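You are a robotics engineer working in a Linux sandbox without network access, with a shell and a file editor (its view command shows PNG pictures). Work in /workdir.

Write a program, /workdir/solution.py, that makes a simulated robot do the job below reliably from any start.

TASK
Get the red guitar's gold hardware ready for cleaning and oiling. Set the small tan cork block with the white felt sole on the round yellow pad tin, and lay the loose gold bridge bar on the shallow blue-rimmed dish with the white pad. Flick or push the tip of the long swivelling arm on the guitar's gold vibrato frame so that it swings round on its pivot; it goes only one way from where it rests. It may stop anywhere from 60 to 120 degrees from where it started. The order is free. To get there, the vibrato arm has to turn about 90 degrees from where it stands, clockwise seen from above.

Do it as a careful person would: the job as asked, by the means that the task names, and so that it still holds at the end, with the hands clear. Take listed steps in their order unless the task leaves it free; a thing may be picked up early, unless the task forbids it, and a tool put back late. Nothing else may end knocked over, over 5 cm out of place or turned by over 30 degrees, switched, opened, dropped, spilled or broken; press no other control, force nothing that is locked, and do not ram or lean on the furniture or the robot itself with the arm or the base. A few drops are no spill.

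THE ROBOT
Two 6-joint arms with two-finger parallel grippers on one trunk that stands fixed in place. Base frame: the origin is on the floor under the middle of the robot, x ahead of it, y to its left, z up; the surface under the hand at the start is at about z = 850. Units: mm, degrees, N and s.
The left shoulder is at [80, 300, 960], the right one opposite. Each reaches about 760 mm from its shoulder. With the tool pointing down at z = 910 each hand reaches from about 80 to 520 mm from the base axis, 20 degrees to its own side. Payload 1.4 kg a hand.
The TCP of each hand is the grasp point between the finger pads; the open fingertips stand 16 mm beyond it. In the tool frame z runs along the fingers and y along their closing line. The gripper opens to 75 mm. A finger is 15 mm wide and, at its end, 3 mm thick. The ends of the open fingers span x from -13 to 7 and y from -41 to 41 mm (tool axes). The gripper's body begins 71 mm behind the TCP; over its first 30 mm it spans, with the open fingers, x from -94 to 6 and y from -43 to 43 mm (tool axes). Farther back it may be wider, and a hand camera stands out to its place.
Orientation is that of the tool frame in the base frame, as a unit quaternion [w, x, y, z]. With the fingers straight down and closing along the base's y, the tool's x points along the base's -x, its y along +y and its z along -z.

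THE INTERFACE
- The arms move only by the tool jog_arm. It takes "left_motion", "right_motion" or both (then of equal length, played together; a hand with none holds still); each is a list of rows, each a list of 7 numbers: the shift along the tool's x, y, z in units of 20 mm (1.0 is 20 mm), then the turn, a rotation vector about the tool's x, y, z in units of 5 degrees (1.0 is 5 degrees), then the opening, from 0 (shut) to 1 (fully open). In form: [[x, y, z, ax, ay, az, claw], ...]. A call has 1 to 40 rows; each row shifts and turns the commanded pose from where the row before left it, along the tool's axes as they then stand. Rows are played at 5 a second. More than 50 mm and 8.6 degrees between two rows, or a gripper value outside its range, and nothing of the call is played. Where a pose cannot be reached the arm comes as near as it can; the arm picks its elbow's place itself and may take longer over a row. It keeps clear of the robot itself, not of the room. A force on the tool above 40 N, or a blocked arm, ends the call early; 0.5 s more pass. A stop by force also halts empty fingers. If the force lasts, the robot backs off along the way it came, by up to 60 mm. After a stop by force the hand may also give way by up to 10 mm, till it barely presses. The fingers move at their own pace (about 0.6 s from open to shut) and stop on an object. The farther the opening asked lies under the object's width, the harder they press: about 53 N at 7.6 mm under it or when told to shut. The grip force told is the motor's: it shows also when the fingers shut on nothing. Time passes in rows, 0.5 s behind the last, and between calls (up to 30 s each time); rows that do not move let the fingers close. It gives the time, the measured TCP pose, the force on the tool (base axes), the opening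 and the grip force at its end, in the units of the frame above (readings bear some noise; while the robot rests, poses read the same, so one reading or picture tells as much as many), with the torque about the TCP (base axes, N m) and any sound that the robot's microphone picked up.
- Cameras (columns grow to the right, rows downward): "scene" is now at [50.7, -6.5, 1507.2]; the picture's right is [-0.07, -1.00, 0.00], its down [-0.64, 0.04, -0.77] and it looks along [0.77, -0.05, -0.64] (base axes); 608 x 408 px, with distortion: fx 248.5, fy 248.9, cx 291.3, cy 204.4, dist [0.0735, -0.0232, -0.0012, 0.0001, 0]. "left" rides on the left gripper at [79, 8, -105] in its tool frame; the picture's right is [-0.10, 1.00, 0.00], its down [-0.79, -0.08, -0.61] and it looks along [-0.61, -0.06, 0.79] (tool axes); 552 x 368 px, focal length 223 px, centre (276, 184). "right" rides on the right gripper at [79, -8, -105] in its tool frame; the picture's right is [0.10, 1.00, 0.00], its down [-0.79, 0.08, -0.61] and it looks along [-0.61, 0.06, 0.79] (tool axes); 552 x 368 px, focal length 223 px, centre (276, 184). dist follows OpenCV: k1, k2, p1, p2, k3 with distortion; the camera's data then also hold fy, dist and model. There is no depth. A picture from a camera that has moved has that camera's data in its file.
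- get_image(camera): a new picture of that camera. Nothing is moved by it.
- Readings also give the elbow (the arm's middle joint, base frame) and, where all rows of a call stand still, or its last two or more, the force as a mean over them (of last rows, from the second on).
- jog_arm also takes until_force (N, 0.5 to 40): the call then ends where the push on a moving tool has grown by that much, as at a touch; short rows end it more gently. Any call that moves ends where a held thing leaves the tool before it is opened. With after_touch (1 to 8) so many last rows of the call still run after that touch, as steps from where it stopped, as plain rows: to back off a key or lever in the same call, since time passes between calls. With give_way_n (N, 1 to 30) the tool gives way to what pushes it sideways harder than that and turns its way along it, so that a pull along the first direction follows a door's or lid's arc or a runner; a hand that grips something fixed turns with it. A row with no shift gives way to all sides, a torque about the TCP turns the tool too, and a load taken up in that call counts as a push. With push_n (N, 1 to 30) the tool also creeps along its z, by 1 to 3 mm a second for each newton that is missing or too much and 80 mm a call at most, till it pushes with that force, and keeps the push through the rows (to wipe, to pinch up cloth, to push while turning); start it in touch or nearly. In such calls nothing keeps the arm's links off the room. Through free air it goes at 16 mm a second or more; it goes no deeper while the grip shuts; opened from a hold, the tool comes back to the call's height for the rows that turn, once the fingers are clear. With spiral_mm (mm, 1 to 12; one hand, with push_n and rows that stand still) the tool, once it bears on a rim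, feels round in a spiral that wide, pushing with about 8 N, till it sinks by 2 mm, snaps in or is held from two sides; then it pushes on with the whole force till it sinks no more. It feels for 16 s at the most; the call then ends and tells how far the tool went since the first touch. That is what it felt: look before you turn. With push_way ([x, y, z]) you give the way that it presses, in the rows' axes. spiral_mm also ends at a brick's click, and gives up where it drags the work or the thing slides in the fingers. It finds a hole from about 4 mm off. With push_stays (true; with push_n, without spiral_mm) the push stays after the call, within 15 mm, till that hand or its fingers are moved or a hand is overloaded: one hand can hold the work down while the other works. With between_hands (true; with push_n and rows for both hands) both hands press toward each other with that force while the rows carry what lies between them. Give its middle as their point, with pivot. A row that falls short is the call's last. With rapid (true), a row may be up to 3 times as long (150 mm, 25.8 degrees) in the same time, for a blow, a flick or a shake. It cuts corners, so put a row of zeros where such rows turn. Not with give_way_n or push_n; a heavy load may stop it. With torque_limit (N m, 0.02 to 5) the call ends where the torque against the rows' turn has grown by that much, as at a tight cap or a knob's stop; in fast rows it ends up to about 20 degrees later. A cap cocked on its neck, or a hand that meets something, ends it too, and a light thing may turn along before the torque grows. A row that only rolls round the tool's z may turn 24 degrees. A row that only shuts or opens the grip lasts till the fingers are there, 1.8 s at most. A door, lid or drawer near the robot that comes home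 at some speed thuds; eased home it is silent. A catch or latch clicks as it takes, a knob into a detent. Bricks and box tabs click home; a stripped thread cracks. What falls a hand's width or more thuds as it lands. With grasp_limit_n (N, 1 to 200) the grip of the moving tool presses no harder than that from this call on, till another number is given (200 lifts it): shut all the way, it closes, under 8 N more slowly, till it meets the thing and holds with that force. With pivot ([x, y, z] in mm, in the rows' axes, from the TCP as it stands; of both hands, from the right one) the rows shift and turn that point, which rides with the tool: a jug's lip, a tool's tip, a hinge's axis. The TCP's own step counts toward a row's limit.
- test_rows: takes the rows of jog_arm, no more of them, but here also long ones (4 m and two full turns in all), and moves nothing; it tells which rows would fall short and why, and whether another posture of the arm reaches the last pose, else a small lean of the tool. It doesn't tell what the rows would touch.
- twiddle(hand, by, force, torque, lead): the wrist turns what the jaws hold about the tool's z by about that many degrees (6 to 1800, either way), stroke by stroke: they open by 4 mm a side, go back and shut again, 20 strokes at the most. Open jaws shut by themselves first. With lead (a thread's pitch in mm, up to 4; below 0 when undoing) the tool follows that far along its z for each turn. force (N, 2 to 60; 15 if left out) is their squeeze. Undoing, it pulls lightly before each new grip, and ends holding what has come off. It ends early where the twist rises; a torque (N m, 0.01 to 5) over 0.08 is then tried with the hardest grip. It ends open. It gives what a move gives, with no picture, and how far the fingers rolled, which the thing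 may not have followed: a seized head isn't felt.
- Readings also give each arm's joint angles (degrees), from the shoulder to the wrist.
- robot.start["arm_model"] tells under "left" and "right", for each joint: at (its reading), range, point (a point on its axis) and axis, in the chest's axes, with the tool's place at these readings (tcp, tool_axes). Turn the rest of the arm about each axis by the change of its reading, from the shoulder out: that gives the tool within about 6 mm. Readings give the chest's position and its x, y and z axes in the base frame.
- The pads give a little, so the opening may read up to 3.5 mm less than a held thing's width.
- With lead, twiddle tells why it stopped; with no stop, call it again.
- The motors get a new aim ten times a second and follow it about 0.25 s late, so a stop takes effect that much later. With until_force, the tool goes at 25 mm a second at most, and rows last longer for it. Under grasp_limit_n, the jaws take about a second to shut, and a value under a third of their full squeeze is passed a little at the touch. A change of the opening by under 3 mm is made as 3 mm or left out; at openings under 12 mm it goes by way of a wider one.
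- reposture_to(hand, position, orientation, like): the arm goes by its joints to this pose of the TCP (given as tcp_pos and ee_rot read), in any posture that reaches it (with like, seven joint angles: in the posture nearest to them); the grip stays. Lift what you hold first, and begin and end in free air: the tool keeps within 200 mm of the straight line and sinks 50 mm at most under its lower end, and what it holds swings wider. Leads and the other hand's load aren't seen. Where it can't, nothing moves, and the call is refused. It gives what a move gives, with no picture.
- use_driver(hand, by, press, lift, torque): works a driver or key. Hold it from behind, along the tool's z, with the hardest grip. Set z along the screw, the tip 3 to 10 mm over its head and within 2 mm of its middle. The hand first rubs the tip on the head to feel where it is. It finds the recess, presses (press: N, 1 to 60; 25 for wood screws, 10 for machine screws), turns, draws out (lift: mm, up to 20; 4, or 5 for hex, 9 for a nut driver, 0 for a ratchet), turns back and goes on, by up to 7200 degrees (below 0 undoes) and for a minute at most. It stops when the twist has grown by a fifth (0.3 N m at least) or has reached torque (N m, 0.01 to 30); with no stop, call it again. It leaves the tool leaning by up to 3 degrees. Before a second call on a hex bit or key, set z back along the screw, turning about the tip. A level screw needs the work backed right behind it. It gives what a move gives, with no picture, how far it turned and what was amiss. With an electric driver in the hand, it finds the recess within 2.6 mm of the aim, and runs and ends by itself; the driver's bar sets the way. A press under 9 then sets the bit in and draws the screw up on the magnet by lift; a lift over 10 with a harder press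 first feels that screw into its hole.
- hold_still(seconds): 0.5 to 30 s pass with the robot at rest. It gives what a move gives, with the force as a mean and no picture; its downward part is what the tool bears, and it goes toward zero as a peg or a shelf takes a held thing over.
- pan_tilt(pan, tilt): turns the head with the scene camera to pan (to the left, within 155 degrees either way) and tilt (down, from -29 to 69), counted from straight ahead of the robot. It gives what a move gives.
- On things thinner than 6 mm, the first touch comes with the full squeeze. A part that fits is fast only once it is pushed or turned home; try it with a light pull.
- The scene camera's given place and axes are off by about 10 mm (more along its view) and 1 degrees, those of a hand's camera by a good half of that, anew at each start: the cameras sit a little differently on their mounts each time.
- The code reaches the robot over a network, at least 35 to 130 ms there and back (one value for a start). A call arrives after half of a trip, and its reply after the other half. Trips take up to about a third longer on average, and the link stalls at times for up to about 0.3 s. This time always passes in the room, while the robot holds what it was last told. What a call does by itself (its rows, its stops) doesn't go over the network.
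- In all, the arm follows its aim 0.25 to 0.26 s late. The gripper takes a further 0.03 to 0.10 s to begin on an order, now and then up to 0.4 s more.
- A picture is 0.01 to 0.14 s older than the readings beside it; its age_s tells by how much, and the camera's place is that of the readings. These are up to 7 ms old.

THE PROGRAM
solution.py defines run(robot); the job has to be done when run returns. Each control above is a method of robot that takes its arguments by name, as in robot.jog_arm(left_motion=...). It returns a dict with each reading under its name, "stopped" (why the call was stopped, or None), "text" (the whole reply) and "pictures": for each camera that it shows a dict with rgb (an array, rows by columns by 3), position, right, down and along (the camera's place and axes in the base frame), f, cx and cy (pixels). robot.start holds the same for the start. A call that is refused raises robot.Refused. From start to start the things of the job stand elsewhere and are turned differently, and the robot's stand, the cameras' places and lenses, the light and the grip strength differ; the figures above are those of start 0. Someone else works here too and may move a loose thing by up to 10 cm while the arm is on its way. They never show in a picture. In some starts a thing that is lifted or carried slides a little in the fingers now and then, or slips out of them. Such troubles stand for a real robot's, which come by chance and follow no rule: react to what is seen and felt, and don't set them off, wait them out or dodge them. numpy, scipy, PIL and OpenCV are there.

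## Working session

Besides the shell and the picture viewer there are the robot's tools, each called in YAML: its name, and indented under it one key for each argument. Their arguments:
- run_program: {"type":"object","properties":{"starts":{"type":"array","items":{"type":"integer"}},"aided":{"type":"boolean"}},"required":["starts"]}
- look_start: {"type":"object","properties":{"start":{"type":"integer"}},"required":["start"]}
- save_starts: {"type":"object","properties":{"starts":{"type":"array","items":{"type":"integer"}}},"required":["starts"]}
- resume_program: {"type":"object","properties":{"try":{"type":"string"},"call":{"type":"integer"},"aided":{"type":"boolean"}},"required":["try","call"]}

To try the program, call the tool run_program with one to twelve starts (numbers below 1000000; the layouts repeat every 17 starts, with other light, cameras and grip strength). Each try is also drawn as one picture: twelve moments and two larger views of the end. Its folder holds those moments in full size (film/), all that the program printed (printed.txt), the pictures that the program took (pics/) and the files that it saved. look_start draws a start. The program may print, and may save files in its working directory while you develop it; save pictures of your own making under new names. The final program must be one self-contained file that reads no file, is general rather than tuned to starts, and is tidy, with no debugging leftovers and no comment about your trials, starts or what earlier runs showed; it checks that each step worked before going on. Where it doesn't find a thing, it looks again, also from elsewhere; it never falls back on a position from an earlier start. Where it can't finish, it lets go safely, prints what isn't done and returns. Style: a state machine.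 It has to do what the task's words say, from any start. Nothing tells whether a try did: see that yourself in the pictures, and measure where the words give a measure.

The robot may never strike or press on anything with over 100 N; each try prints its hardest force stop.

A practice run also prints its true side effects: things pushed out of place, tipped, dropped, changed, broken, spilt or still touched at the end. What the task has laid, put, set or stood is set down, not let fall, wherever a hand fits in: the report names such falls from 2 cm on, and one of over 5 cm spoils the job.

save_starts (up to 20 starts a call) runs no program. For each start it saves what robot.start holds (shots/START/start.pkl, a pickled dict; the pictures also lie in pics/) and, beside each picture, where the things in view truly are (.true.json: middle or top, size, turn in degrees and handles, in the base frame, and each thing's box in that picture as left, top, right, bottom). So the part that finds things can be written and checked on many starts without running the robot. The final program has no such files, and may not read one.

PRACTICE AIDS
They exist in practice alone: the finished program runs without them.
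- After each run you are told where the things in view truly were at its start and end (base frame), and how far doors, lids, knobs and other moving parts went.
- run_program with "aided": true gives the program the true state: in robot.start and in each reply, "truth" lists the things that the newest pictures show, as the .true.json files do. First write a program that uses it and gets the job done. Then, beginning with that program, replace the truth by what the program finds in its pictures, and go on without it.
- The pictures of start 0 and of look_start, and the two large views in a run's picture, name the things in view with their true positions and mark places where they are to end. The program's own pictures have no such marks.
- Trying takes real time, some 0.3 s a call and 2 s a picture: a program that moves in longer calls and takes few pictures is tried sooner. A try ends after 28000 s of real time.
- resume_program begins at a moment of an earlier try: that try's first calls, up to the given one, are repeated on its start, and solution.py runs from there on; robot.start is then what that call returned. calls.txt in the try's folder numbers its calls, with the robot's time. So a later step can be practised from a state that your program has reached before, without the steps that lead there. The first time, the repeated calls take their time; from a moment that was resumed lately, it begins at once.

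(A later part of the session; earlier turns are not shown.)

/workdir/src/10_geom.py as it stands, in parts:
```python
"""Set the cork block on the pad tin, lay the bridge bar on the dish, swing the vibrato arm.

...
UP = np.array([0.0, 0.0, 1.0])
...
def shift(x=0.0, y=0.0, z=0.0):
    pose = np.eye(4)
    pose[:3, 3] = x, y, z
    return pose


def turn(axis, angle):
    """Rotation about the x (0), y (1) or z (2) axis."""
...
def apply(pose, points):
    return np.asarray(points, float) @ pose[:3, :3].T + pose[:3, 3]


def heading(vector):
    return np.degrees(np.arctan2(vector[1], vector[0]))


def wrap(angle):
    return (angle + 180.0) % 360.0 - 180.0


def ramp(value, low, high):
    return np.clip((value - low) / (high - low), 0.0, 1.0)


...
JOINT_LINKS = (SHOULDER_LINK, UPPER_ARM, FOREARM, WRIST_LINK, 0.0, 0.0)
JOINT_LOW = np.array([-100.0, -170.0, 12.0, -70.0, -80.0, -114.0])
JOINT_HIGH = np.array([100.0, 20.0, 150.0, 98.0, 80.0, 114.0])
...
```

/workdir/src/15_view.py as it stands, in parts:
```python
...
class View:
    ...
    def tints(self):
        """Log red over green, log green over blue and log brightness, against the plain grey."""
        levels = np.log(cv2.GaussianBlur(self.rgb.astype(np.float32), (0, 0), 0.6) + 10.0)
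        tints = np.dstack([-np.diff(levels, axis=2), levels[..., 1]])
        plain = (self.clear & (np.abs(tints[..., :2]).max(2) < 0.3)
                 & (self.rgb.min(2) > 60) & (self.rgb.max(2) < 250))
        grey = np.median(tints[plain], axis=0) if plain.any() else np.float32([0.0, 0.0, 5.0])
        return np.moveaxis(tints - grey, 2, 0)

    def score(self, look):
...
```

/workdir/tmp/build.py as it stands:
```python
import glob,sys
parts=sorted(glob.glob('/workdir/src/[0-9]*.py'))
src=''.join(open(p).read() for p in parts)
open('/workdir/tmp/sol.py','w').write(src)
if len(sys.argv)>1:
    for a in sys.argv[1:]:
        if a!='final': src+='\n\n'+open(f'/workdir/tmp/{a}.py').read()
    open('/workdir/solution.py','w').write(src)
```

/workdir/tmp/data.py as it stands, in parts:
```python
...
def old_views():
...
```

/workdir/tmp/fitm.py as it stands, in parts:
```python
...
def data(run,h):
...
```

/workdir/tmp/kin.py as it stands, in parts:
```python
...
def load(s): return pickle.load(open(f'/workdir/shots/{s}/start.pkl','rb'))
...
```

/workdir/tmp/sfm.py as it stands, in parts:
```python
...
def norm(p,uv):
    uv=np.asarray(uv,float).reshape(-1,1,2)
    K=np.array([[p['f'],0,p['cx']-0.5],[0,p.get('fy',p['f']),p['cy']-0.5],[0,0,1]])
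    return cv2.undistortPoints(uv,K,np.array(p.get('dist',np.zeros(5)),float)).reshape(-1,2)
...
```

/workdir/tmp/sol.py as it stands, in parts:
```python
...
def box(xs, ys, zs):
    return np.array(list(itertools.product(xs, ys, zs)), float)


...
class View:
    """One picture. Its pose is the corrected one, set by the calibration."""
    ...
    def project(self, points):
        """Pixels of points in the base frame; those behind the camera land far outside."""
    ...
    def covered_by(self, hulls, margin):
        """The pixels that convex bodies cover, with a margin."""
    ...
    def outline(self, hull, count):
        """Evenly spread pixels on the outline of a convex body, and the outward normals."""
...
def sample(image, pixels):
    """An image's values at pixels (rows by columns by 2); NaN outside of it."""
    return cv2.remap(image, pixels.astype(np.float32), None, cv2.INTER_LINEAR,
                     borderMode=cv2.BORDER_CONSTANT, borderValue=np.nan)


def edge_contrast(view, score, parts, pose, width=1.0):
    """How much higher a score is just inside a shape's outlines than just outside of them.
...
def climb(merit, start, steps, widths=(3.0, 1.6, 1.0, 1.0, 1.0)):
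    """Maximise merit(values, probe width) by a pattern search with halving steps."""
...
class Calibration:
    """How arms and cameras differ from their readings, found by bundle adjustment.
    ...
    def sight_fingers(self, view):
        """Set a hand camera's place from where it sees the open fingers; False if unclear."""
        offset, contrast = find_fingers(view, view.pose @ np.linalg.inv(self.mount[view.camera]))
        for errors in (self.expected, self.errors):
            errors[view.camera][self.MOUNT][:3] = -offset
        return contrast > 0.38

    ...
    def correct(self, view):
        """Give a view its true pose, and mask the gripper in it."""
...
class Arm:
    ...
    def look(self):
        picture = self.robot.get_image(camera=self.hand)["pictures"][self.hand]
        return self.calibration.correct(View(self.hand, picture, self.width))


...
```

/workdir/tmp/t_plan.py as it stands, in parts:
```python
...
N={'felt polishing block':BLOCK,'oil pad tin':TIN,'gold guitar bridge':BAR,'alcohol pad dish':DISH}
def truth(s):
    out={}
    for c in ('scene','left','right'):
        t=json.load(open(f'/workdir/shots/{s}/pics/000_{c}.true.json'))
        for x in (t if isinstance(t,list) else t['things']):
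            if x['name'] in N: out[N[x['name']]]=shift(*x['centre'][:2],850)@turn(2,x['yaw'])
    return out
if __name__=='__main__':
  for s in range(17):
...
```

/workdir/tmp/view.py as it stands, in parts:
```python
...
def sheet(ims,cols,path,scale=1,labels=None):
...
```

View /workdir/tmp/a.png

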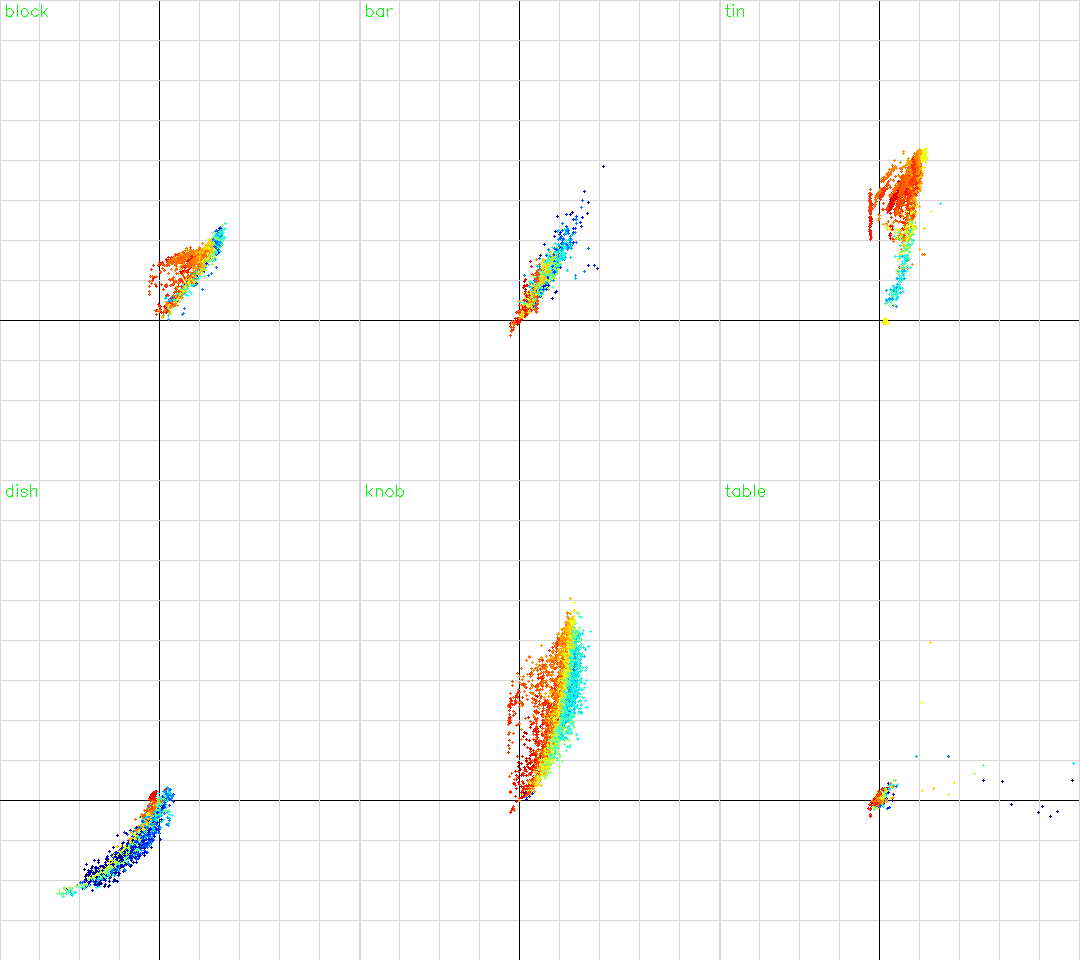

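```bash
cd /workdir/src
cat > 40_things.py <<'E'


# ---------------------------------------------------------------------------- finding things
# A look takes a picture's tints (see View.tints) and scores each pixel from 0 to 1.

def looks_tan(red, yellow, bright):
    return (ramp(yellow + 0.5 * red, 0.07, 0.26) * ramp(yellow - red, 0.48, 0.36)
            * ramp(red - yellow, 0.3, 0.1))


def looks_yellow(red, yellow, bright):
    return ramp(yellow - red, 0.22, 0.45)


def looks_blue(red, yellow, bright):
    return ramp(-yellow - 0.5 * red, 0.05, 0.25)


def disc(radius, *heights):
    angles = np.radians(np.arange(0, 360, 15))
    return np.array([(radius * np.cos(a), radius * np.sin(a), z) for z in heights for a in angles])


@dataclass(frozen=True, eq=False)
class Kind:
    """A thing's size and look. Its frame lies under its middle, with x along its length."""
    name: str
    size: tuple
    look: object
    parts: list         # what shows that look, see edge_contrast
    pinch: float = 0.0  # height of the fingertips over its foot when it is gripped

    @property
    def round(self):
        return self.size[0] == self.size[1]

    @property
    def hull(self):
        length, width, height = self.size
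        if self.round:
            return disc(length / 2, 0.0, height)
        return box((-length / 2, length / 2), (-width / 2, width / 2), (0.0, height))


BLOCK = Kind("cork block", (60.0, 36.0, 28.0), looks_tan,
             [(box((-29.5, 29.5), (-17.5, 17.5), (4.0, 27.5)), 60)], pinch=9.0)
BAR = Kind("bridge bar", (84.0, 12.0, 14.0), looks_tan,
           [(box((-41.0, 41.0), (-5.5, 5.5), (0.0, 10.0)), 60)], pinch=2.5)
TIN = Kind("pad tin", (63.0, 63.0, 11.5), looks_yellow, [(disc(28.5, 11.0), 48)])
DISH = Kind("dish", (79.0, 79.0, 11.5), looks_blue,
            [(disc(39.5, 0.0, 11.5), 36), (disc(36.5, 11.0), -36)])
PLACES = {BLOCK: TIN, BAR: DISH}


@dataclass
class Fit:
    pose: np.ndarray
    contrast: float     # mean over the visible outline
    visible: float      # share of the outline that shows


def fit_shape(parts, scored_views, pose_of, start, steps):
    """Fit pose_of(values) of a shape to pairs of view and score."""
    def contrasts(values, width):
        pose = pose_of(values)
        return np.array([edge_contrast(view, score, parts, pose, width)
                         for view, score in scored_views])

    best = climb(lambda values, width: np.nansum(contrasts(values, width)), start, steps)
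    found = contrasts(best, 1.3)
    seen = np.isfinite(found)
    return Fit(pose_of(best), np.nansum(found) / max(seen.sum(), 1), seen.mean(1).max())


def upright(values):
    x, y, z, yaw = values
    return shift(x, y, z) @ turn(2, yaw)


def candidates(parts, view, score, region, foot, yaws, count=4, cell=2.0):
    """Likely (x, y, z, yaw) of a shape in a region, by matching its plan to a view from above."""
    (x0, x1), (y0, y1) = region
    points = np.concatenate([hull for hull, _ in parts])
    half = int(np.linalg.norm(points[:, :2], axis=1).max() / cell) + 6
    xs, ys = np.meshgrid(np.arange(x0 - half * cell, x1 + half * cell, cell),
                         np.arange(y0 - half * cell, y1 + half * cell, cell))
    level = np.full(xs.shape, foot + 0.8 * points[:, 2].max())
    flat = np.nan_to_num(sample(score, view.project(np.dstack([xs, ys, level]))))
    matches = []
    for yaw in yaws:
        plan = np.zeros((2 * half + 1, 2 * half + 1), np.uint8)
        for hull, probes in parts:
            corners = (apply(turn(2, yaw), hull)[:, :2] / cell + half).round().astype(np.int32)
            cv2.fillConvexPoly(plan, cv2.convexHull(corners), int(probes > 0))
        around = cv2.dilate(plan, np.ones((5, 5), np.uint8), iterations=2) - plan
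        kernel = plan / plan.sum() - around / around.sum()
        matches.append(cv2.filter2D(flat, -1, kernel)[half:-half, half:-half])
    match, turned = np.max(matches, axis=0), np.argmax(matches, axis=0)
    found = []
    for _ in range(count):
        row, column = np.unravel_index(match.argmax(), match.shape)
        found.append((x0 + column * cell, y0 + row * cell, foot, yaws[turned[row, column]]))
        cv2.circle(match, (int(column), int(row)), int(20 / cell), -1.0, -1)
    return found


def find_thing(kind, view, region, foot, hidden=()):
    """The best fit of a thing that stands at height foot in a region; hidden hulls are ignored."""
    score = view.score(kind.look)
    score[view.covered_by(hidden, 1)] = np.nan
    yaws = (0,) if kind.round else range(0, 180, 12)
    fits = [fit_shape(kind.parts, [(view, score)], upright, guess, (3, 3, 0, 0 if kind.round else 5))
            for guess in candidates(kind.parts, view, score, region, foot, yaws)]
    return max(fits, key=lambda fit: fit.contrast * fit.visible ** 0.5)
E
cd ../tmp; python3 build.py; cat > t2.py <<'E'
from data import *
V=old_views();R={k:[] for k in N.values()}
t=time.time()
for v in V:
    for k,T in v.truth.items():
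        x,y=T[:2,3];reg=((310,640),(-560,560)) if v.camera=='scene' else ((x-110,min(x+110,640)),(y-110,y+110))
        hid=[apply(v.truth[BLOCK],BLOCK.hull)] if k is BAR and BLOCK in v.truth else []
        f=find_thing(k,v,reg,850,hid)
        vis=np.isfinite(edge_contrast(v,v.score(k.look),k.parts,T)).mean()
        d=np.linalg.norm(T[:3,3]-v.pose[:3,3])
        e=f.pose[:2,3]-T[:2,3];w=(T-v.pose)[:2,3];w/=np.linalg.norm(w)
        R[k].append((v.id,vis,d,e@w,e@[-w[1],w[0]],0 if k.round else wrap(2*(heading(f.pose[:,0])-heading(T[:,0])))/2,f.contrast*10,f.visible))
print(time.time()-t)
for k,r in R.items():
    A=np.array([x[1:] for x in r]);g=(A[:,0]>.6)&((A[:,1]<330)|(A[:,1]>600));ok=np.hypot(A[:,2],A[:,3])<8
    print(k.name,g.sum(),'mean',A[g&ok].mean(0),'sd',A[g&ok].std(0),'min contrast',np.sort(A[g&ok,5])[:4],'wrong contrasts',np.sort(A[~ok,5])[-5:])
    for x,a in zip(r,A):
        if a[0]>.6 and np.hypot(a[2],a[3])>8 and (a[1]<330 or a[1]>600): print('   ',x[0],a)
E
python3 t2.py
```

```text
22.53033208847046
cork block 36 mean [  1.  372.4   2.9   0.7   0.8   7.8   1. ] sd [  0.1 217.4   1.5   0.9   1.1   1.    0.1] min contrast [4.9 5.8 5.8 6.1] wrong contrasts [7.  7.4 7.6 7.7 9.2]
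    7:18 [  0.7 216.8 -15.    2.3 -89.3   3.9   0.8]
    0:30 [  1.  319.4   8.9   0.5   1.5   7.6   1. ]
pad tin 28 mean [  1.  407.6   3.2   0.5   0.    6.5   1. ] sd [  0.1 237.8   2.1   1.6   0.    1.7   0.1] min contrast [3.7 4.2 4.2 4.2] wrong contrasts [8.5 8.6 8.6 8.9 9.7]
    7:41 [  1.  262.4   8.1  -2.8   0.    6.6   1. ]
    3:11 [  1.  242.5   9.5  -1.9   0.    4.5   1. ]
bridge bar 45 mean [  1.  358.7   2.8   0.1   0.5   7.7   1. ] sd [  0.1 190.6   0.8   0.6   0.7   0.8   0.1] min contrast [5.  5.6 5.7 6. ] wrong contrasts [4.1 4.2 4.6 4.8 5.8]
    3:12 [  1.  302.3 174.4 -20.4  62.5   4.8   1. ]
dish 30 mean [  1.  374.9   2.7  -1.2   0.    3.3   1. ] sd [  0.1 233.3   1.5   1.8   0.    0.7   0.1] min contrast [2.1 2.3 2.3 2.5] wrong contrasts [0.2 0.8 1.3 3.3 3.4]
```

```bash
cd /workdir/tmp; cat >> data.py <<'E'
def vib_views():
    out=[]
    for run,dy in (('004_start7',0),('006_start0',0),('006_start3',100),('006_start8',200)):
        l=L(run);P,cnt=pickle.load(open(f'../runs/{run}/sfm.pkl','rb'))[:2];st=load(int(run.split('start')[1]));C=Calibration(st)
        for h in HANDS: C.sight_fingers(C.correct(View(h,st['pictures'][h],75)))
        for i,o in enumerate(l):
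            if cnt[i]<30: continue
            v=C.correct(View(o['cam'],pic(o),75));T=np.eye(4);T[:3,:3],T[:3,3]=P[i];v.pose=shift(z=-2.5)@T;v.id=f'{run[9:]}:{i}'
            v.vib=shift(855,6+dy,944)@turn(2,-114)
            d=np.linalg.norm(v.pose[:3,3]-v.vib[:3,3])
            if v.camera=='scene' or (d<330): out.append(v)
    return out
def crop(v,P,im,size=380,pad=1.3):
    uv=v.project(P);c=(uv.max(0)+uv.min(0))/2;r=np.ptp(uv,axis=0).max()*pad/2;s=size/2/r
    M=np.array([[s,0,size/2-c[0]*s],[0,s,size/2-c[1]*s]])
    return cv2.warpAffine(im,M,(size,size),flags=cv2.INTER_CUBIC),lambda p:tuple(int(x) for x in (M@np.r_[p,1]).round())
E
cat > t2.py <<'E'
from data import *
V=vib_views();print([v.id for v in V])
def gold(red,yellow,bright): return ramp(red-yellow,0.45,0.15)*np.maximum(ramp(yellow,0.02,0.15),ramp(bright,0.3,0.5))
ims=[]
for v in [x for x in V if x.id in('7:0','8:0','7:27','3:19','3:35','3:42','7:57','3:21')]:
    P=apply(v.vib,box((-10,115),(-72,12),(-38,0)))
    ims.append(crop(v,P,v.rgb)[0]);s=np.nan_to_num(v.score(gold),nan=.5)
    ims.append(crop(v,P,np.repeat((s*255).astype(np.uint8)[...,None],3,2))[0])
sheet(ims,4,'a.png')
E
python3 t2.py
```

```text
['7:0', '7:24', '7:26', '7:27', '7:28', '7:29', '7:30', '7:54', '7:56', '7:57', '7:58', '7:59', '7:60', '0:0', '0:13', '0:14', '0:15', '0:17', '0:18', '0:19', '0:21', '0:22', '0:36', '0:37', '0:38', '0:39', '0:41', '0:42', '0:44', '0:45', '3:0', '3:19', '3:35', '3:36', '3:37', '3:38', '3:39', '3:40', '3:41', '3:42', '3:43', '3:44', '3:45', '8:0', '8:17', '8:35', '8:36', '8:37', '8:38', '8:39', '8:40', '8:41', '8:42', '8:43', '8:44', '8:45']
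```

View /workdir/tmp/a.png

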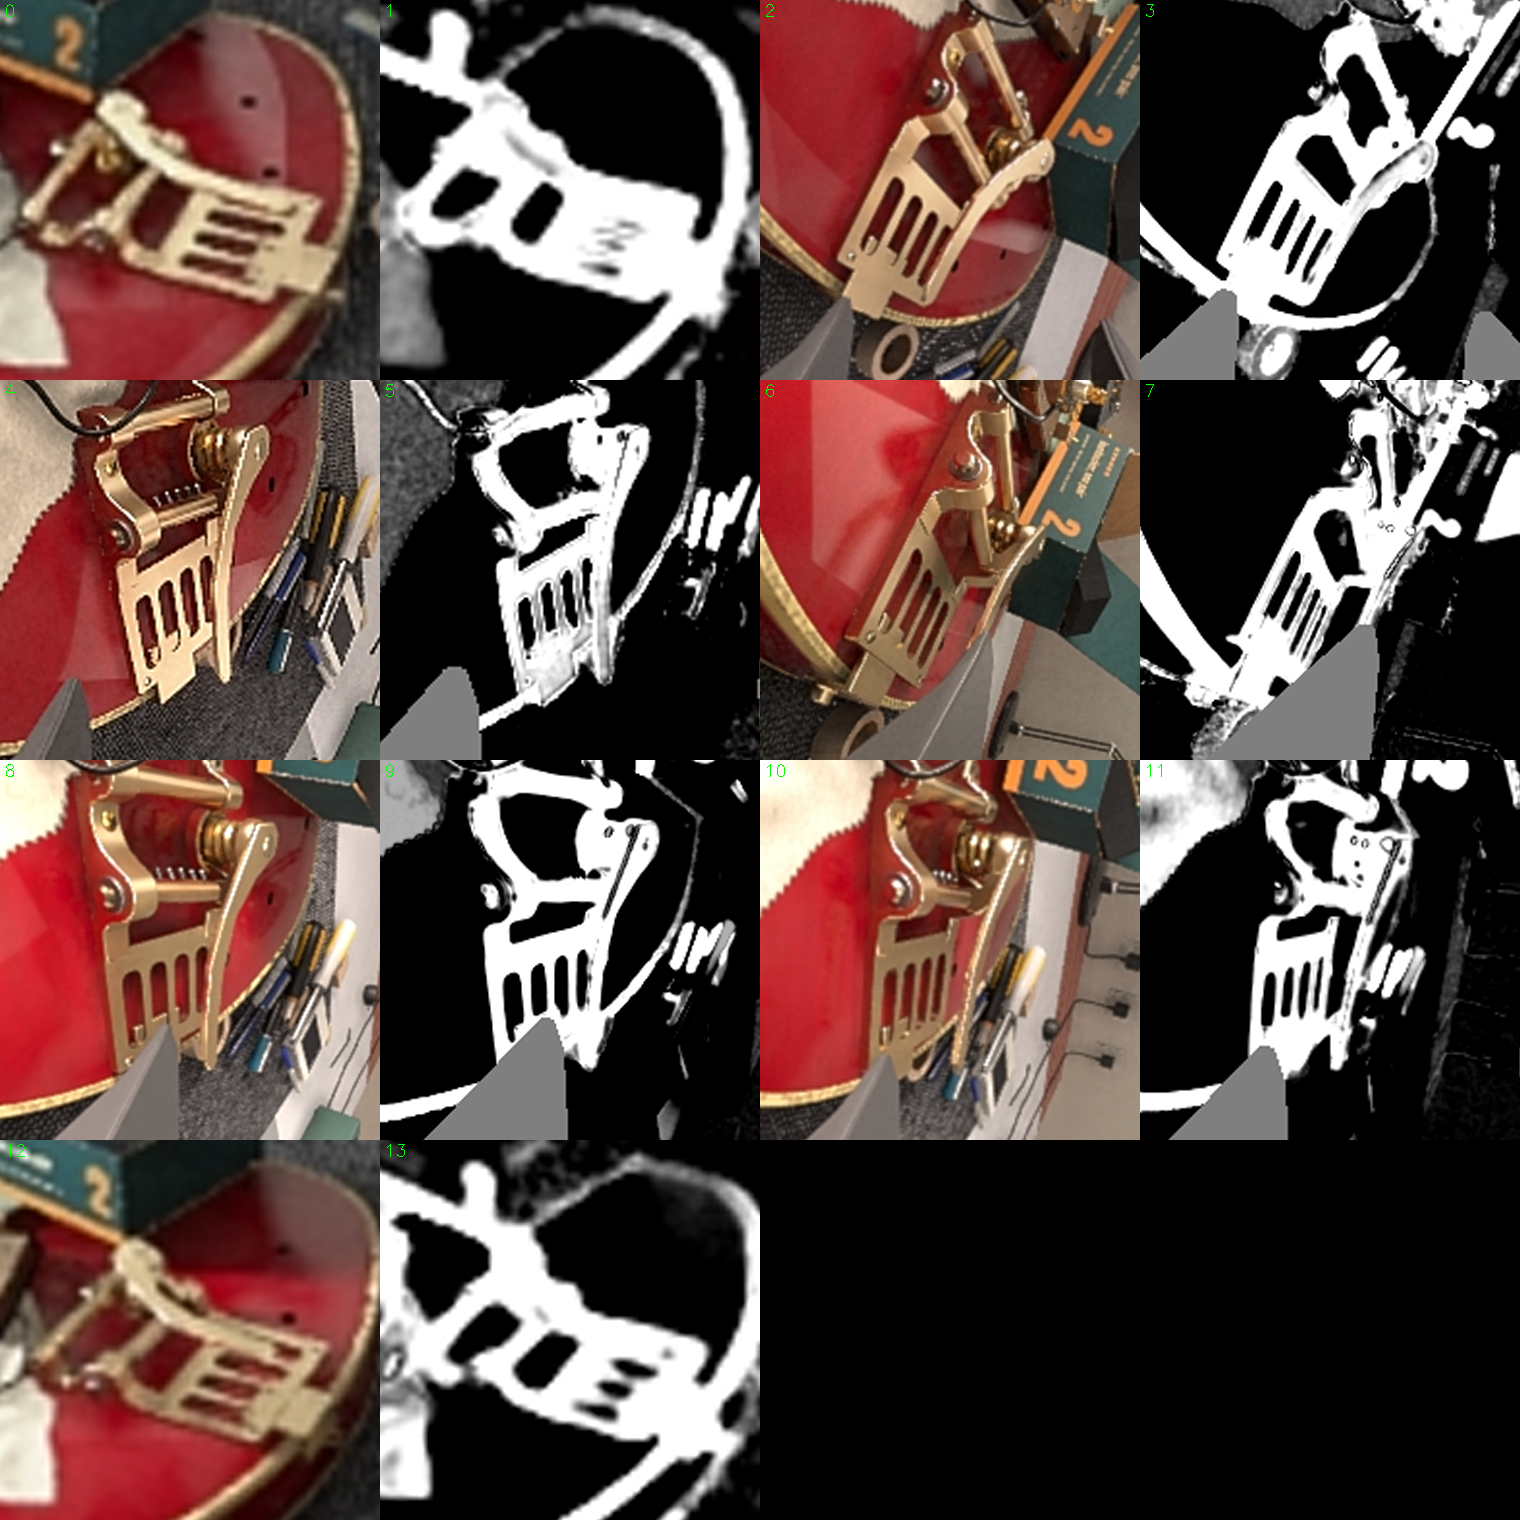

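```bash
cd /workdir/tmp; cat > t_vib.py <<'E'
from data import *
V=vib_views()
def gold(red,yellow,bright): return ramp(red-yellow,0.45,0.1)*np.maximum(ramp(yellow,0.0,0.15),ramp(bright,0.3,0.5))*ramp(bright,-1.4,0.1)
for v in V: v.s=v.score(gold)
def rod(u,z,r,v0,v1): return np.array([(u+r*np.cos(a),v,z+r*np.sin(a)) for a in np.radians(np.arange(0,360,45)) for v in (v0,v1)])
def slab(a,b): return np.r_[disc(a[2],-4,0)+(a[0],a[1],0),disc(b[2],-4,0)+(b[0],b[1],0)]
G=dict(plate=([48,110,-72,8,-38,-41],lambda g:[(box(g[0:2],g[2:4],g[4:6]),48)]),
 slots=([60,100,-31,18,5,-39],lambda g:[(np.r_[disc(g[4],g[5])+(g[0]+g[4],g[2]+k*g[3],0),disc(g[4],g[5])+(g[1]-g[4],g[2]+k*g[3],0)],-20) for k in (-1.5,-.5,.5,1.5)]),
 axle=([20,-27,5,-58,-10],lambda g:[(rod(*g),24)]),
 roller=([-20,-30,5,-58,0],lambda g:[(rod(*g),24)]),
 arm=([0,0,9,12,-19,7,30,-31,6,49,-39,5,72,-41,5,106,-42,4],lambda g:[(slab(a,b),16) for a,b in zip(np.reshape(g,(-1,3)),np.reshape(g,(-1,3))[1:])]))
g={k:np.array(x[0],float) for k,x in G.items()}
def parts(): return sum((G[k][1](g[k]) for k in G),[])
H=[v for v in V if v.camera!='scene']
def climb1(m,x,st,ws):
    x=x.copy()
    for w in ws:
        b=m(x,w)
        for it in range(6):
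            b0=b
            for i in np.flatnonzero(st):
                for sg in (1,-1):
                    y=x.copy();y[i]+=sg*st[i];c=m(y,w)
                    if c>b: b,x=c,y
            if b==b0: break
        st=st/2
    return x,b
if __name__=='__main__':
  for it in range(3):
    for k in G:
        st=np.ones(len(g[k]))*1.5
        if k=='arm': st[[0,1,3,6,9,12]]=0
        if k in('axle','roller'): st[3:]=0
        g[k],b=climb1(lambda x,w:np.mean([np.nanmean(np.r_[0,edge_contrast(v,v.s,G[k][1](x),v.vib,w)]) for v in H]),g[k],st,(2,1.3,1))
        print(k,g[k],round(b,2))
    P=parts()
    for r in '7038':
        W=[v for v in H if v.id[0]==r];T=W[0].vib
        f=fit_shape(P,[(v,v.s) for v in W],lambda x:T@upright(x),np.zeros(4),(1.5,1.5,1.5,1));print(r,f.pose[:3,3],heading(f.pose[:,0]).round(1),f.contrast)
        for v in V:
            if v.id[0]==r: v.vib=f.pose
  ims=[]
  for v in [x for x in V if x.id in('7:0','8:0','7:27','3:19','3:35','3:42','7:57','0:14')]:
    im,f=crop(v,apply(v.vib,box((-25,115),(-72,12),(-38,0))),v.rgb,pad=1.1)
    for h,n in P:
        for p in v.outline(apply(v.vib,h),abs(n)*2)[0]: cv2.circle(im,f(p),1,(0,0,255) if n>0 else (0,255,0),-1)
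    ims.append(im)
  sheet(ims,4,'a.png')
E
time python3 t_vib.py | tail -9
```

```text
plate [ 47.6 112.2 -73.9  11.  -37.6 -41. ] 0.45
slots [ 60.   92.5 -31.8  19.1   6.1 -39. ] 0.63
axle [ 23.8 -27.    4.6 -58.  -10. ] 0.35
roller [-20.  -28.5   3.9 -58.    0. ] 0.37
arm [  0.    0.    9.   12.  -18.2   7.4  30.  -32.9   4.5  49.  -40.9   5.4  72.  -43.2   2.8 106.4 -45.8   4. ] 0.32
7 [855.3   7.  942.4] -112.9 0.5266701812276557
0 [853.8   7.3 943.2] -112.3 0.5375558107923876
3 [853.4 108.6 945.9] -112.3 0.4614576055679235
8 [854.1 207.3 939.6] -112.7 0.5161711264155052
real	0m54.565s
user	0m54.595s
sys	0m0.179s
```

View /workdir/tmp/a.png

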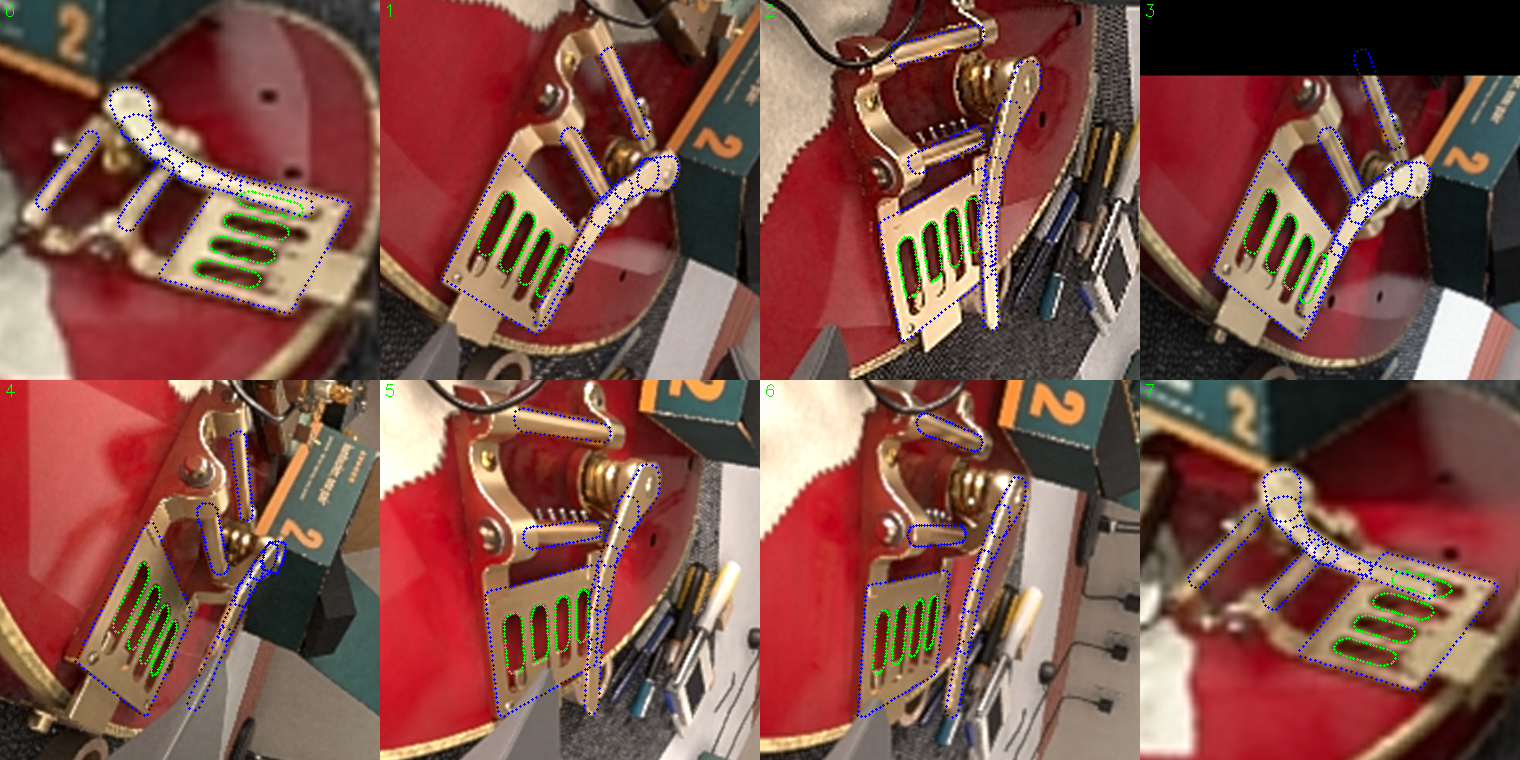

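```bash
cd /workdir/src
sed -i 's/JOINT_LOW = np.array(\[-100.0, -170.0, 12.0,/JOINT_LOW = np.array([-100.0, -170.0, 7.0,/' 10_geom.py
cat > 45_vibrato.py <<'E'


# The vibrato's frame lies on the pivot, level with the top of the arm, with x toward the
# guitar's tail. The swing is the arm's turn from its rest, clockwise seen from above.

def looks_gold(red, yellow, bright):
    return (ramp(red - yellow, 0.45, 0.1) * ramp(bright, -1.4, 0.1)
            * np.maximum(ramp(yellow, 0.0, 0.15), ramp(bright, 0.3, 0.5)))


def strip(ends, *heights):
    """A flat body with round ends, each given as (x, y, radius)."""
    return np.concatenate([disc(radius, *heights)[::2] + (x, y, 0.0) for x, y, radius in ends])


def roller(x, z, radius, *ends):
    return disc(radius, *ends)[::2, [0, 2, 1]] + (x, 0.0, z)


VIBRATO_HEIGHT = 93.0
VIBRATO_FRAME = ([(box((47.5, 112.0), (-74.0, 11.0), (-41.0, -37.5)), 48),
                  (roller(24.0, -27.0, 4.6, -58.0, -10.0), 20),
                  (roller(-20.0, -28.5, 4.0, -58.0, 0.0), 20)]
                 + [(strip([(66.0, y, 6.0), (90.0, y, 6.0)], -39.0), -16)
                    for y in (-60.5, -41.4, -22.3, -3.2)])
ARM_SPINE = [(0.0, 0.0, 9.0), (12.0, -18.0, 7.0), (30.0, -32.5, 5.5), (49.0, -40.5, 5.0),
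             (72.0, -43.5, 4.2), (106.5, -45.5, 4.0)]
VIBRATO_ARM = [(strip(ends, -4.0, 0.0), 16) for ends in zip(ARM_SPINE, ARM_SPINE[1:])]


def vibrato_parts(swing):
    return VIBRATO_FRAME + [(apply(turn(2, -swing), hull), probes) for hull, probes in VIBRATO_ARM]


def fit_vibrato(views, pose, swing, rise=0.0):
    """Refine the vibrato's pose; its height is free only with a step rise above zero."""
    scored = [(view, view.score(looks_gold)) for view in views]
    return fit_shape(vibrato_parts(swing), scored, lambda values: pose @ upright(values),
                     np.zeros(4), (3.0, 3.0, rise, 2.0))


def find_vibrato(view, region, table):
    """The best fit of the vibrato, with its arm at rest, on the red guitar."""
    red = np.nan_to_num(view.score(looks_red))
    score = view.score(looks_gold) - red
    parts = [(hull + 39.0 * UP, probes) for hull, probes in VIBRATO_FRAME]
    guesses = candidates(parts, view, score, region, table + VIBRATO_HEIGHT - 39.0,
                         range(0, 360, 8), count=12, cell=3.0)
    fits = [fit_vibrato([view], shift(z=39.0) @ upright(guess), 0.0) for guess in guesses]
    return max(fits, key=lambda fit: fit.contrast * fit.visible)
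E
python3 - <<'E'
s=open('40_things.py').read()
s=s.replace('''def disc(''','''def looks_red(red, yellow, bright):
    return ramp(red - yellow, 0.3, 0.7)


def disc(''',1)
s=s.replace("foot + 0.8 * points[:, 2].max())","foot + max(0.0, 0.8 * parts[0][0][:, 2].max()))")
open('40_things.py','w').write(s)
E
cd ../tmp; python3 build.py; cat > t2.py <<'E'
from data import *
for s in range(17):
    st=load(s);v=View('scene',st['pictures']['scene']);t=time.time()
    dy=0 if s in(0,2,5,6,7,10,13) else 200 if s in (4,8,9,15) else 100
    f=find_vibrato(v,((600,1000),(-450,450)),850)
    print(s,f.pose[:3,3]-[855,6+dy,944],round(heading(f.pose[:,0])),round(f.contrast,2),round(time.time()-t,1))
E
python3 t2.py
```

```text
0 [32.3 17.3 -1. ] -115 0.34 2.5
1 [ 12.6 -18.3  -1. ] -119 0.27 2.3
2 [-16.   -6.4  -1. ] -106 0.22 2.2
3 [-83.5  -4.8  -1. ] -20 0.19 2.1
4 [-20.1 -41.2  -1. ] 78 0.13 2.1
5 [21.1 13.5 -1. ] -113 0.33 2.3
6 [-13.6  13.8  -1. ] -112 0.37 2.2
7 [ 34.1 -14.1  -1. ] -116 0.36 2.3
8 [-43.1  -1.8  -1. ] -112 0.37 2.4
9 [-9.2 29.5 -1. ] -111 0.36 2.2
10 [-42.4  17.5  -1. ] -115 0.3 2.3
11 [-3.8  9.6 -1. ] -114 0.4 2.3
12 [ -4.  -33.9  -1. ] -113 0.33 2.3
13 [20.1  1.8 -1. ] -113 0.38 2.2
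14 [16.2  4.3 -1. ] -113 0.31 2.3
15 [-5.5  4.3 -1. ] -111 0.27 2.4
16 [-4.1  9.6 -1. ] -115 0.33 2.2
```

```bash
cd /workdir/tmp; cat > t2.py <<'E'
from data import *
ims=[]
for s in (2,3,4,15):
    st=load(s);v=View('scene',st['pictures']['scene'])
    dy=0 if s in(0,2,5,6,7,10,13) else 200 if s in (4,8,9,15) else 100
    P=apply(shift(855,6+dy,944)@turn(2,-112),box((-60,150),(-110,50),(-38,0)))
    ims.append(crop(v,P,v.rgb,pad=1)[0]);ims.append(crop(v,P,np.repeat((v.score(looks_gold)*255).astype(np.uint8)[...,None],3,2),pad=1)[0])
sheet(ims,4,'a.png')
E
python3 t2.py
```

```text
(no output)
```

View /workdir/tmp/a.png

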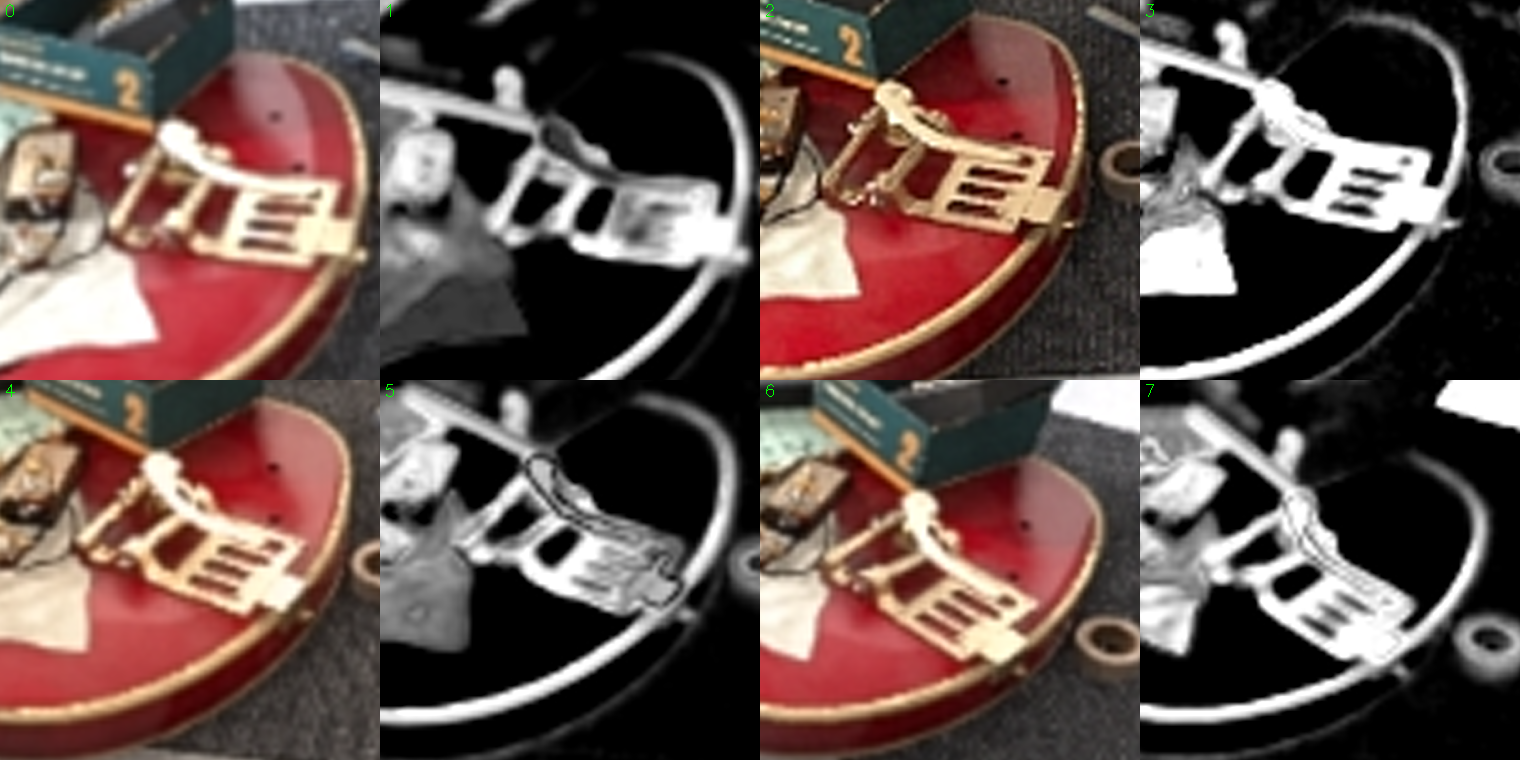

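```bash
cd /workdir/src; python3 - <<'E'
s=open('15_view.py').read()
s=s.replace('''        return np.moveaxis(tints - grey, 2, 0)
''','''        red, yellow, bright = np.moveaxis(tints - grey, 2, 0)
        return red, yellow, np.maximum(bright, ramp(levels[..., 1], 5.25, 5.5) * 5.5 - 5.0)
''')
open('15_view.py','w').write(s)
E
python3 - <<'E'
s=open('/workdir/src/15_view.py').read()
s=s.replace("""        return red, yellow, np.maximum(bright, ramp(levels[..., 1], 5.25, 5.5) * 5.5 - 5.0)
""","""        return red, yellow, bright + 0.5 * ramp(levels[..., 1], np.log(225.0), np.log(255.0))
""")
s=s.replace('''log brightness, against the plain grey."""''','''log brightness, against the plain grey.

        Overexposed pixels count as brighter than they read.
        """''')
open('/workdir/src/15_view.py','w').write(s)
s=open('/workdir/src/45_vibrato.py').read()
s=s.replace("""    return (ramp(red - yellow, 0.45, 0.1) * ramp(bright, -1.4, 0.1)
            * np.maximum(ramp(yellow, 0.0, 0.15), ramp(bright, 0.3, 0.5)))""","""    return (ramp(red - yellow, 0.6, 0.15) * ramp(bright, -1.2, 0.2)
            * ramp(yellow + 0.4 * np.maximum(bright, 0.0), -0.02, 0.1))""")
open('/workdir/src/45_vibrato.py','w').write(s)
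E
cd ../tmp; python3 build.py; cat > t2.py <<'E'
from data import *
for s in range(17):
    st=load(s);v=View('scene',st['pictures']['scene']);t=time.time()
    dy=0 if s in(0,2,5,6,7,10,13) else 200 if s in (4,8,9,15) else 100
    f=find_vibrato(v,((600,1000),(-450,450)),850)
    red = np.nan_to_num(v.score(looks_red));score = v.score(looks_gold) - red
    parts = [(hull + 39.0 * UP, probes) for hull, probes in VIBRATO_FRAME]
    G=candidates(parts,v,score,((600,1000),(-450,450)),904,range(0,360,8),count=30,cell=3.)
    k=[i for i,g in enumerate(G) if np.hypot(g[0]-f.pose[0,3],g[1]-f.pose[1,3])<20]
    F=sorted([fit_vibrato([v], shift(z=39.0) @ upright(g), 0.0).contrast for g in G[:12]])
    print(s,f.pose[:3,3]-[855,6+dy,944],round(heading(f.pose[:,0])),round(f.contrast,2),k,np.array(F[-4:])*100)
E
python3 t2.py
```

```text
0 [31.3 18.5 -1. ] -114 0.33 [7, 16] [15.  15.7 16.4 33.2]
1 [  6.4 -10.4  -1. ] -114 0.32 [1, 26] [15.5 17.2 32.2 32.3]
2 [ -7.4 -13.1  -1. ] -111 0.33 [0, 12] [14.3 15.2 32.7 32.7]
3 [-83.5  -5.   -1. ] -20 0.19 [8] [15.3 15.3 16.2 18.9]
4 [ -81.1 -115.4   -1. ] 68 0.17 [8, 24] [11.6 12.6 14.  17.2]
5 [-125.9  -93.1   -1. ] 60 0.17 [14] [14.3 14.8 15.  16.6]
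6 [-13.1  13.6  -1. ] -112 0.44 [0, 8] [21.2 43.7 43.8 43.8]
7 [ 33.2 -13.1  -1. ] -116 0.38 [5, 19] [15.7 15.8 16.2 38.1]
8 [-42.3  -2.   -1. ] -112 0.37 [0] [18.7 36.9 36.9 36.9]
9 [-9.7 29.8 -1. ] -111 0.36 [7] [16.4 18.1 18.9 35.6]
10 [-44.8  19.9  -1. ] -113 0.33 [1, 15] [16.5 17.5 32.2 33. ]
11 [-3.8  9.6 -1. ] -114 0.4 [1, 22] [21.6 21.8 40.3 40.3]
12 [ -4.3 -33.3  -1. ] -113 0.34 [0, 18] [13.7 15.3 33.8 33.8]
13 [20.1  1.8 -1. ] -113 0.38 [1, 8] [16.8 17.6 37.8 37.8]
14 [16.9  3.9 -1. ] -113 0.32 [8, 9] [17.1 17.4 32.  32. ]
15 [-5.3  4.3 -1. ] -111 0.32 [5, 11] [16.4 17.3 31.8 31.8]
16 [-6.6 12.8 -1. ] -113 0.33 [6, 11] [16.5 17.9 33.2 33.2]
```

```bash
cd /workdir/tmp; cat > t2.py <<'E'
from data import *
TR={0:(31.3,18.5),1:(6.4,-10.4),2:(-7.4,-13.1),6:(-13.1,13.6),7:(33.2,-13.1),8:(-42.3,-2),9:(-9.7,29.8),10:(-44.8,19.9),11:(-3.8,9.6),12:(-4.3,-33.3),13:(20.1,1.8),14:(16.9,3.9),15:(-5.3,4.3),16:(-6.6,12.8),5:(21,13.5),3:(12,10),4:(5,30)}
rail=[(strip([(-22,-66,6),(48,-66,6)],-33.),20),(strip([(-22,2,8),(48,2,8)],-33.),20)]
for sig,extra,rw in ((2,[],0),(3,[],0),(3,rail,0),(2,rail,0),(3,rail,1),(5,rail,0.5)):
  out=[]
  for s in range(17):
    st=load(s);v=View('scene',st['pictures']['scene'])
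    dy=0 if s in(0,2,5,6,7,10,13) else 200 if s in (4,8,9,15) else 100
    score = v.score(looks_gold) - rw*v.score(looks_red);score=score-cv2.GaussianBlur(score,(0,0),sig)
    parts = [(hull + 39.0 * UP, probes) for hull, probes in VIBRATO_FRAME+extra]
    G=candidates(parts,v,score,((600,1000),(-450,450)),904,range(0,360,8),count=30,cell=3.)
    k=[i for i,g in enumerate(G) if np.hypot(g[0]-855-TR[s][0],g[1]-6-dy-TR[s][1])<(45 if s in(3,4) else 12) and abs(wrap(g[3]+113))<10]
    out.append(k[0] if k else -1)
  print(sig,len(extra),rw,out)
E
python3 t2.py
```

```text
2 0 0 [4, 0, 0, 7, -1, 13, 0, 2, 0, -1, 0, 1, 0, 2, 2, 0, 4]
3 0 0 [11, 0, 0, 7, -1, 11, 0, 1, 0, -1, 0, 1, 0, 1, 2, 1, 1]
3 2 0 [4, 1, 1, 0, -1, 14, 0, 2, 1, 4, 2, 2, 2, 2, 2, 2, 2]
2 2 0 [5, 1, 2, 0, -1, 13, 0, 2, 1, 4, 2, 2, 1, 3, 2, 1, 7]
3 2 1 [2, 1, 0, 0, -1, 3, 0, 0, 0, 1, 0, 0, 0, 0, 2, 0, 2]
5 2 0.5 [2, 0, 0, 0, 26, 4, 0, 0, 0, 1, 0, 0, 1, 1, 1, 0, 1]
```

```bash
cd /workdir/src; python3 - <<'E'
s=open('40_things.py').read()
a=s.index('def candidates(')
s=s[:a]+'''def candidates(parts, view, score, region, foot, level, yaws, cell=2.0):
    """Likely poses of a shape whose frame is at height foot in a region, the best few first.

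    The shape's plan is matched to the picture as it falls on the plane at height level.
    """
    (x0, x1), (y0, y1) = region
    half = int(max(np.linalg.norm(hull[:, :2], axis=1).max() for hull, _ in parts) / cell) + 6
    xs, ys = np.meshgrid(np.arange(x0 - half * cell, x1 + half * cell, cell),
                         np.arange(y0 - half * cell, y1 + half * cell, cell))
    flat = np.nan_to_num(sample(score, view.project(np.dstack([xs, ys, np.full(xs.shape, level)]))))
    poses = []
    for yaw in yaws:
        plan = np.zeros((2 * half + 1, 2 * half + 1), np.float32)
        for hull, probes in parts:
            corners = (apply(turn(2, yaw), hull)[:, :2] / cell + half).round().astype(np.int32)
            cv2.fillConvexPoly(plan, cv2.convexHull(corners), float(probes > 0))
        kernel = plan - cv2.GaussianBlur(plan, (0, 0), 2.5)
        match = cv2.filter2D(flat, -1, kernel)[half:-half, half:-half].copy()
        for _ in range(6):
            row, column = np.unravel_index(match.argmax(), match.shape)
            poses.append(upright((x0 + column * cell, y0 + row * cell, foot, yaw)))
            cv2.circle(match, (int(column), int(row)), int(16 / cell), -np.inf, -1)
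    return poses


def best_fit(parts, view, score, poses, steps):
    """Refine the most promising poses and return the best fit."""
    poses = sorted(poses, key=lambda pose: -np.nansum(edge_contrast(view, score, parts, pose, 1.8)))
    fits = [fit_shape(parts, [(view, score)], pose, steps) for pose in poses[:6]]
    return max(fits, key=lambda fit: fit.contrast * fit.visible ** 0.5)


def find_thing(kind, view, region, foot, hidden=()):
    """The best fit of a thing that stands at height foot in a region; hidden hulls are ignored."""
    score = view.score(kind.look)
    score[view.covered_by(hidden, 1)] = np.nan
    yaws, steps = ((0,), (3, 3, 0, 0)) if kind.round else (range(0, 180, 10), (3, 3, 0, 4))
    poses = candidates(kind.parts, view, score, region, foot, foot + 0.7 * kind.size[2], yaws)
    return best_fit(kind.parts, view, score, poses, steps)
'''
a=s.index('def fit_shape(');b=s.index('def candidates(')
s=s[:a]+'''def upright(values):
    x, y, z, yaw = values
    return shift(x, y, z) @ turn(2, yaw)


def fit_shape(parts, scored_views, pose, steps):
    """Fit a shape to pairs of view and score, from a pose on, by steps in x, y, z and yaw."""
    def contrasts(values, width):
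        moved = pose @ upright(values)
        return np.array([edge_contrast(view, score, parts, moved, width)
                         for view, score in scored_views])

    best = climb(lambda values, width: np.nansum(contrasts(values, width)), np.zeros(4), steps)
    found = contrasts(best, 1.3)
    seen = np.isfinite(found)
    return Fit(pose @ upright(best), np.nansum(found) / max(seen.sum(), 1), seen.mean(1).max())


'''+s[b:]
open('40_things.py','w').write(s)
s=open('45_vibrato.py').read()
a=s.index('def fit_vibrato(')
s=s[:a]+'''def find_vibrato(view, region, table):
    """The best fit of the vibrato with its arm at rest."""
    score, top = view.score(looks_gold), table + VIBRATO_HEIGHT
    poses = candidates(VIBRATO_FRAME, view, score - view.score(looks_red) / 2, region, top,
                       top - 38.0, range(0, 360, 6), cell=2.5)
    return best_fit(vibrato_parts(0.0), view, score, poses, (3, 3, 0, 2))
'''
open('45_vibrato.py','w').write(s)
E
cd ../tmp; python3 build.py; cat > t2.py <<'E'
from data import *
for s in range(17):
    st=load(s);v=View('scene',st['pictures']['scene']);t=time.time()
    dy=0 if s in(0,2,5,6,7,10,13) else 200 if s in (4,8,9,15) else 100
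    f=find_vibrato(v,((600,1000),(-450,450)),850)
    print(s,f.pose[:3,3]-[855,6+dy,944],round(heading(f.pose[:,0])),round(f.contrast,2),round(time.time()-t,1))
E
python3 t2.py
```

```text
0 [31.6 17.9 -1. ] -114 0.33 1.4
1 [  6.4 -10.5  -1. ] -114 0.32 1.5
2 [ -3.1 -17.8  -1. ] -115 0.33 1.3
3 [42.8 17.  -1. ] -113 0.32 1.4
4 [46.5 10.2 -1. ] -113 0.28 1.2
5 [21.4 12.6 -1. ] -113 0.34 1.3
6 [-13.4  13.6  -1. ] -112 0.44 1.3
7 [ 33.2 -13.1  -1. ] -115 0.38 1.3
8 [-42.8  -1.9  -1. ] -112 0.37 1.3
9 [-9.6 29.8 -1. ] -111 0.36 1.4
10 [-44.8  20.   -1. ] -113 0.33 1.3
11 [-3.8  9.6 -1. ] -114 0.4 1.2
12 [ -4.3 -33.3  -1. ] -113 0.34 1.4
13 [20.1  1.9 -1. ] -113 0.38 1.3
14 [17.1  3.9 -1. ] -113 0.32 1.6
15 [-5.4  4.7 -1. ] -111 0.32 1.5
16 [-6.5 12.6 -1. ] -113 0.33 1.3
```

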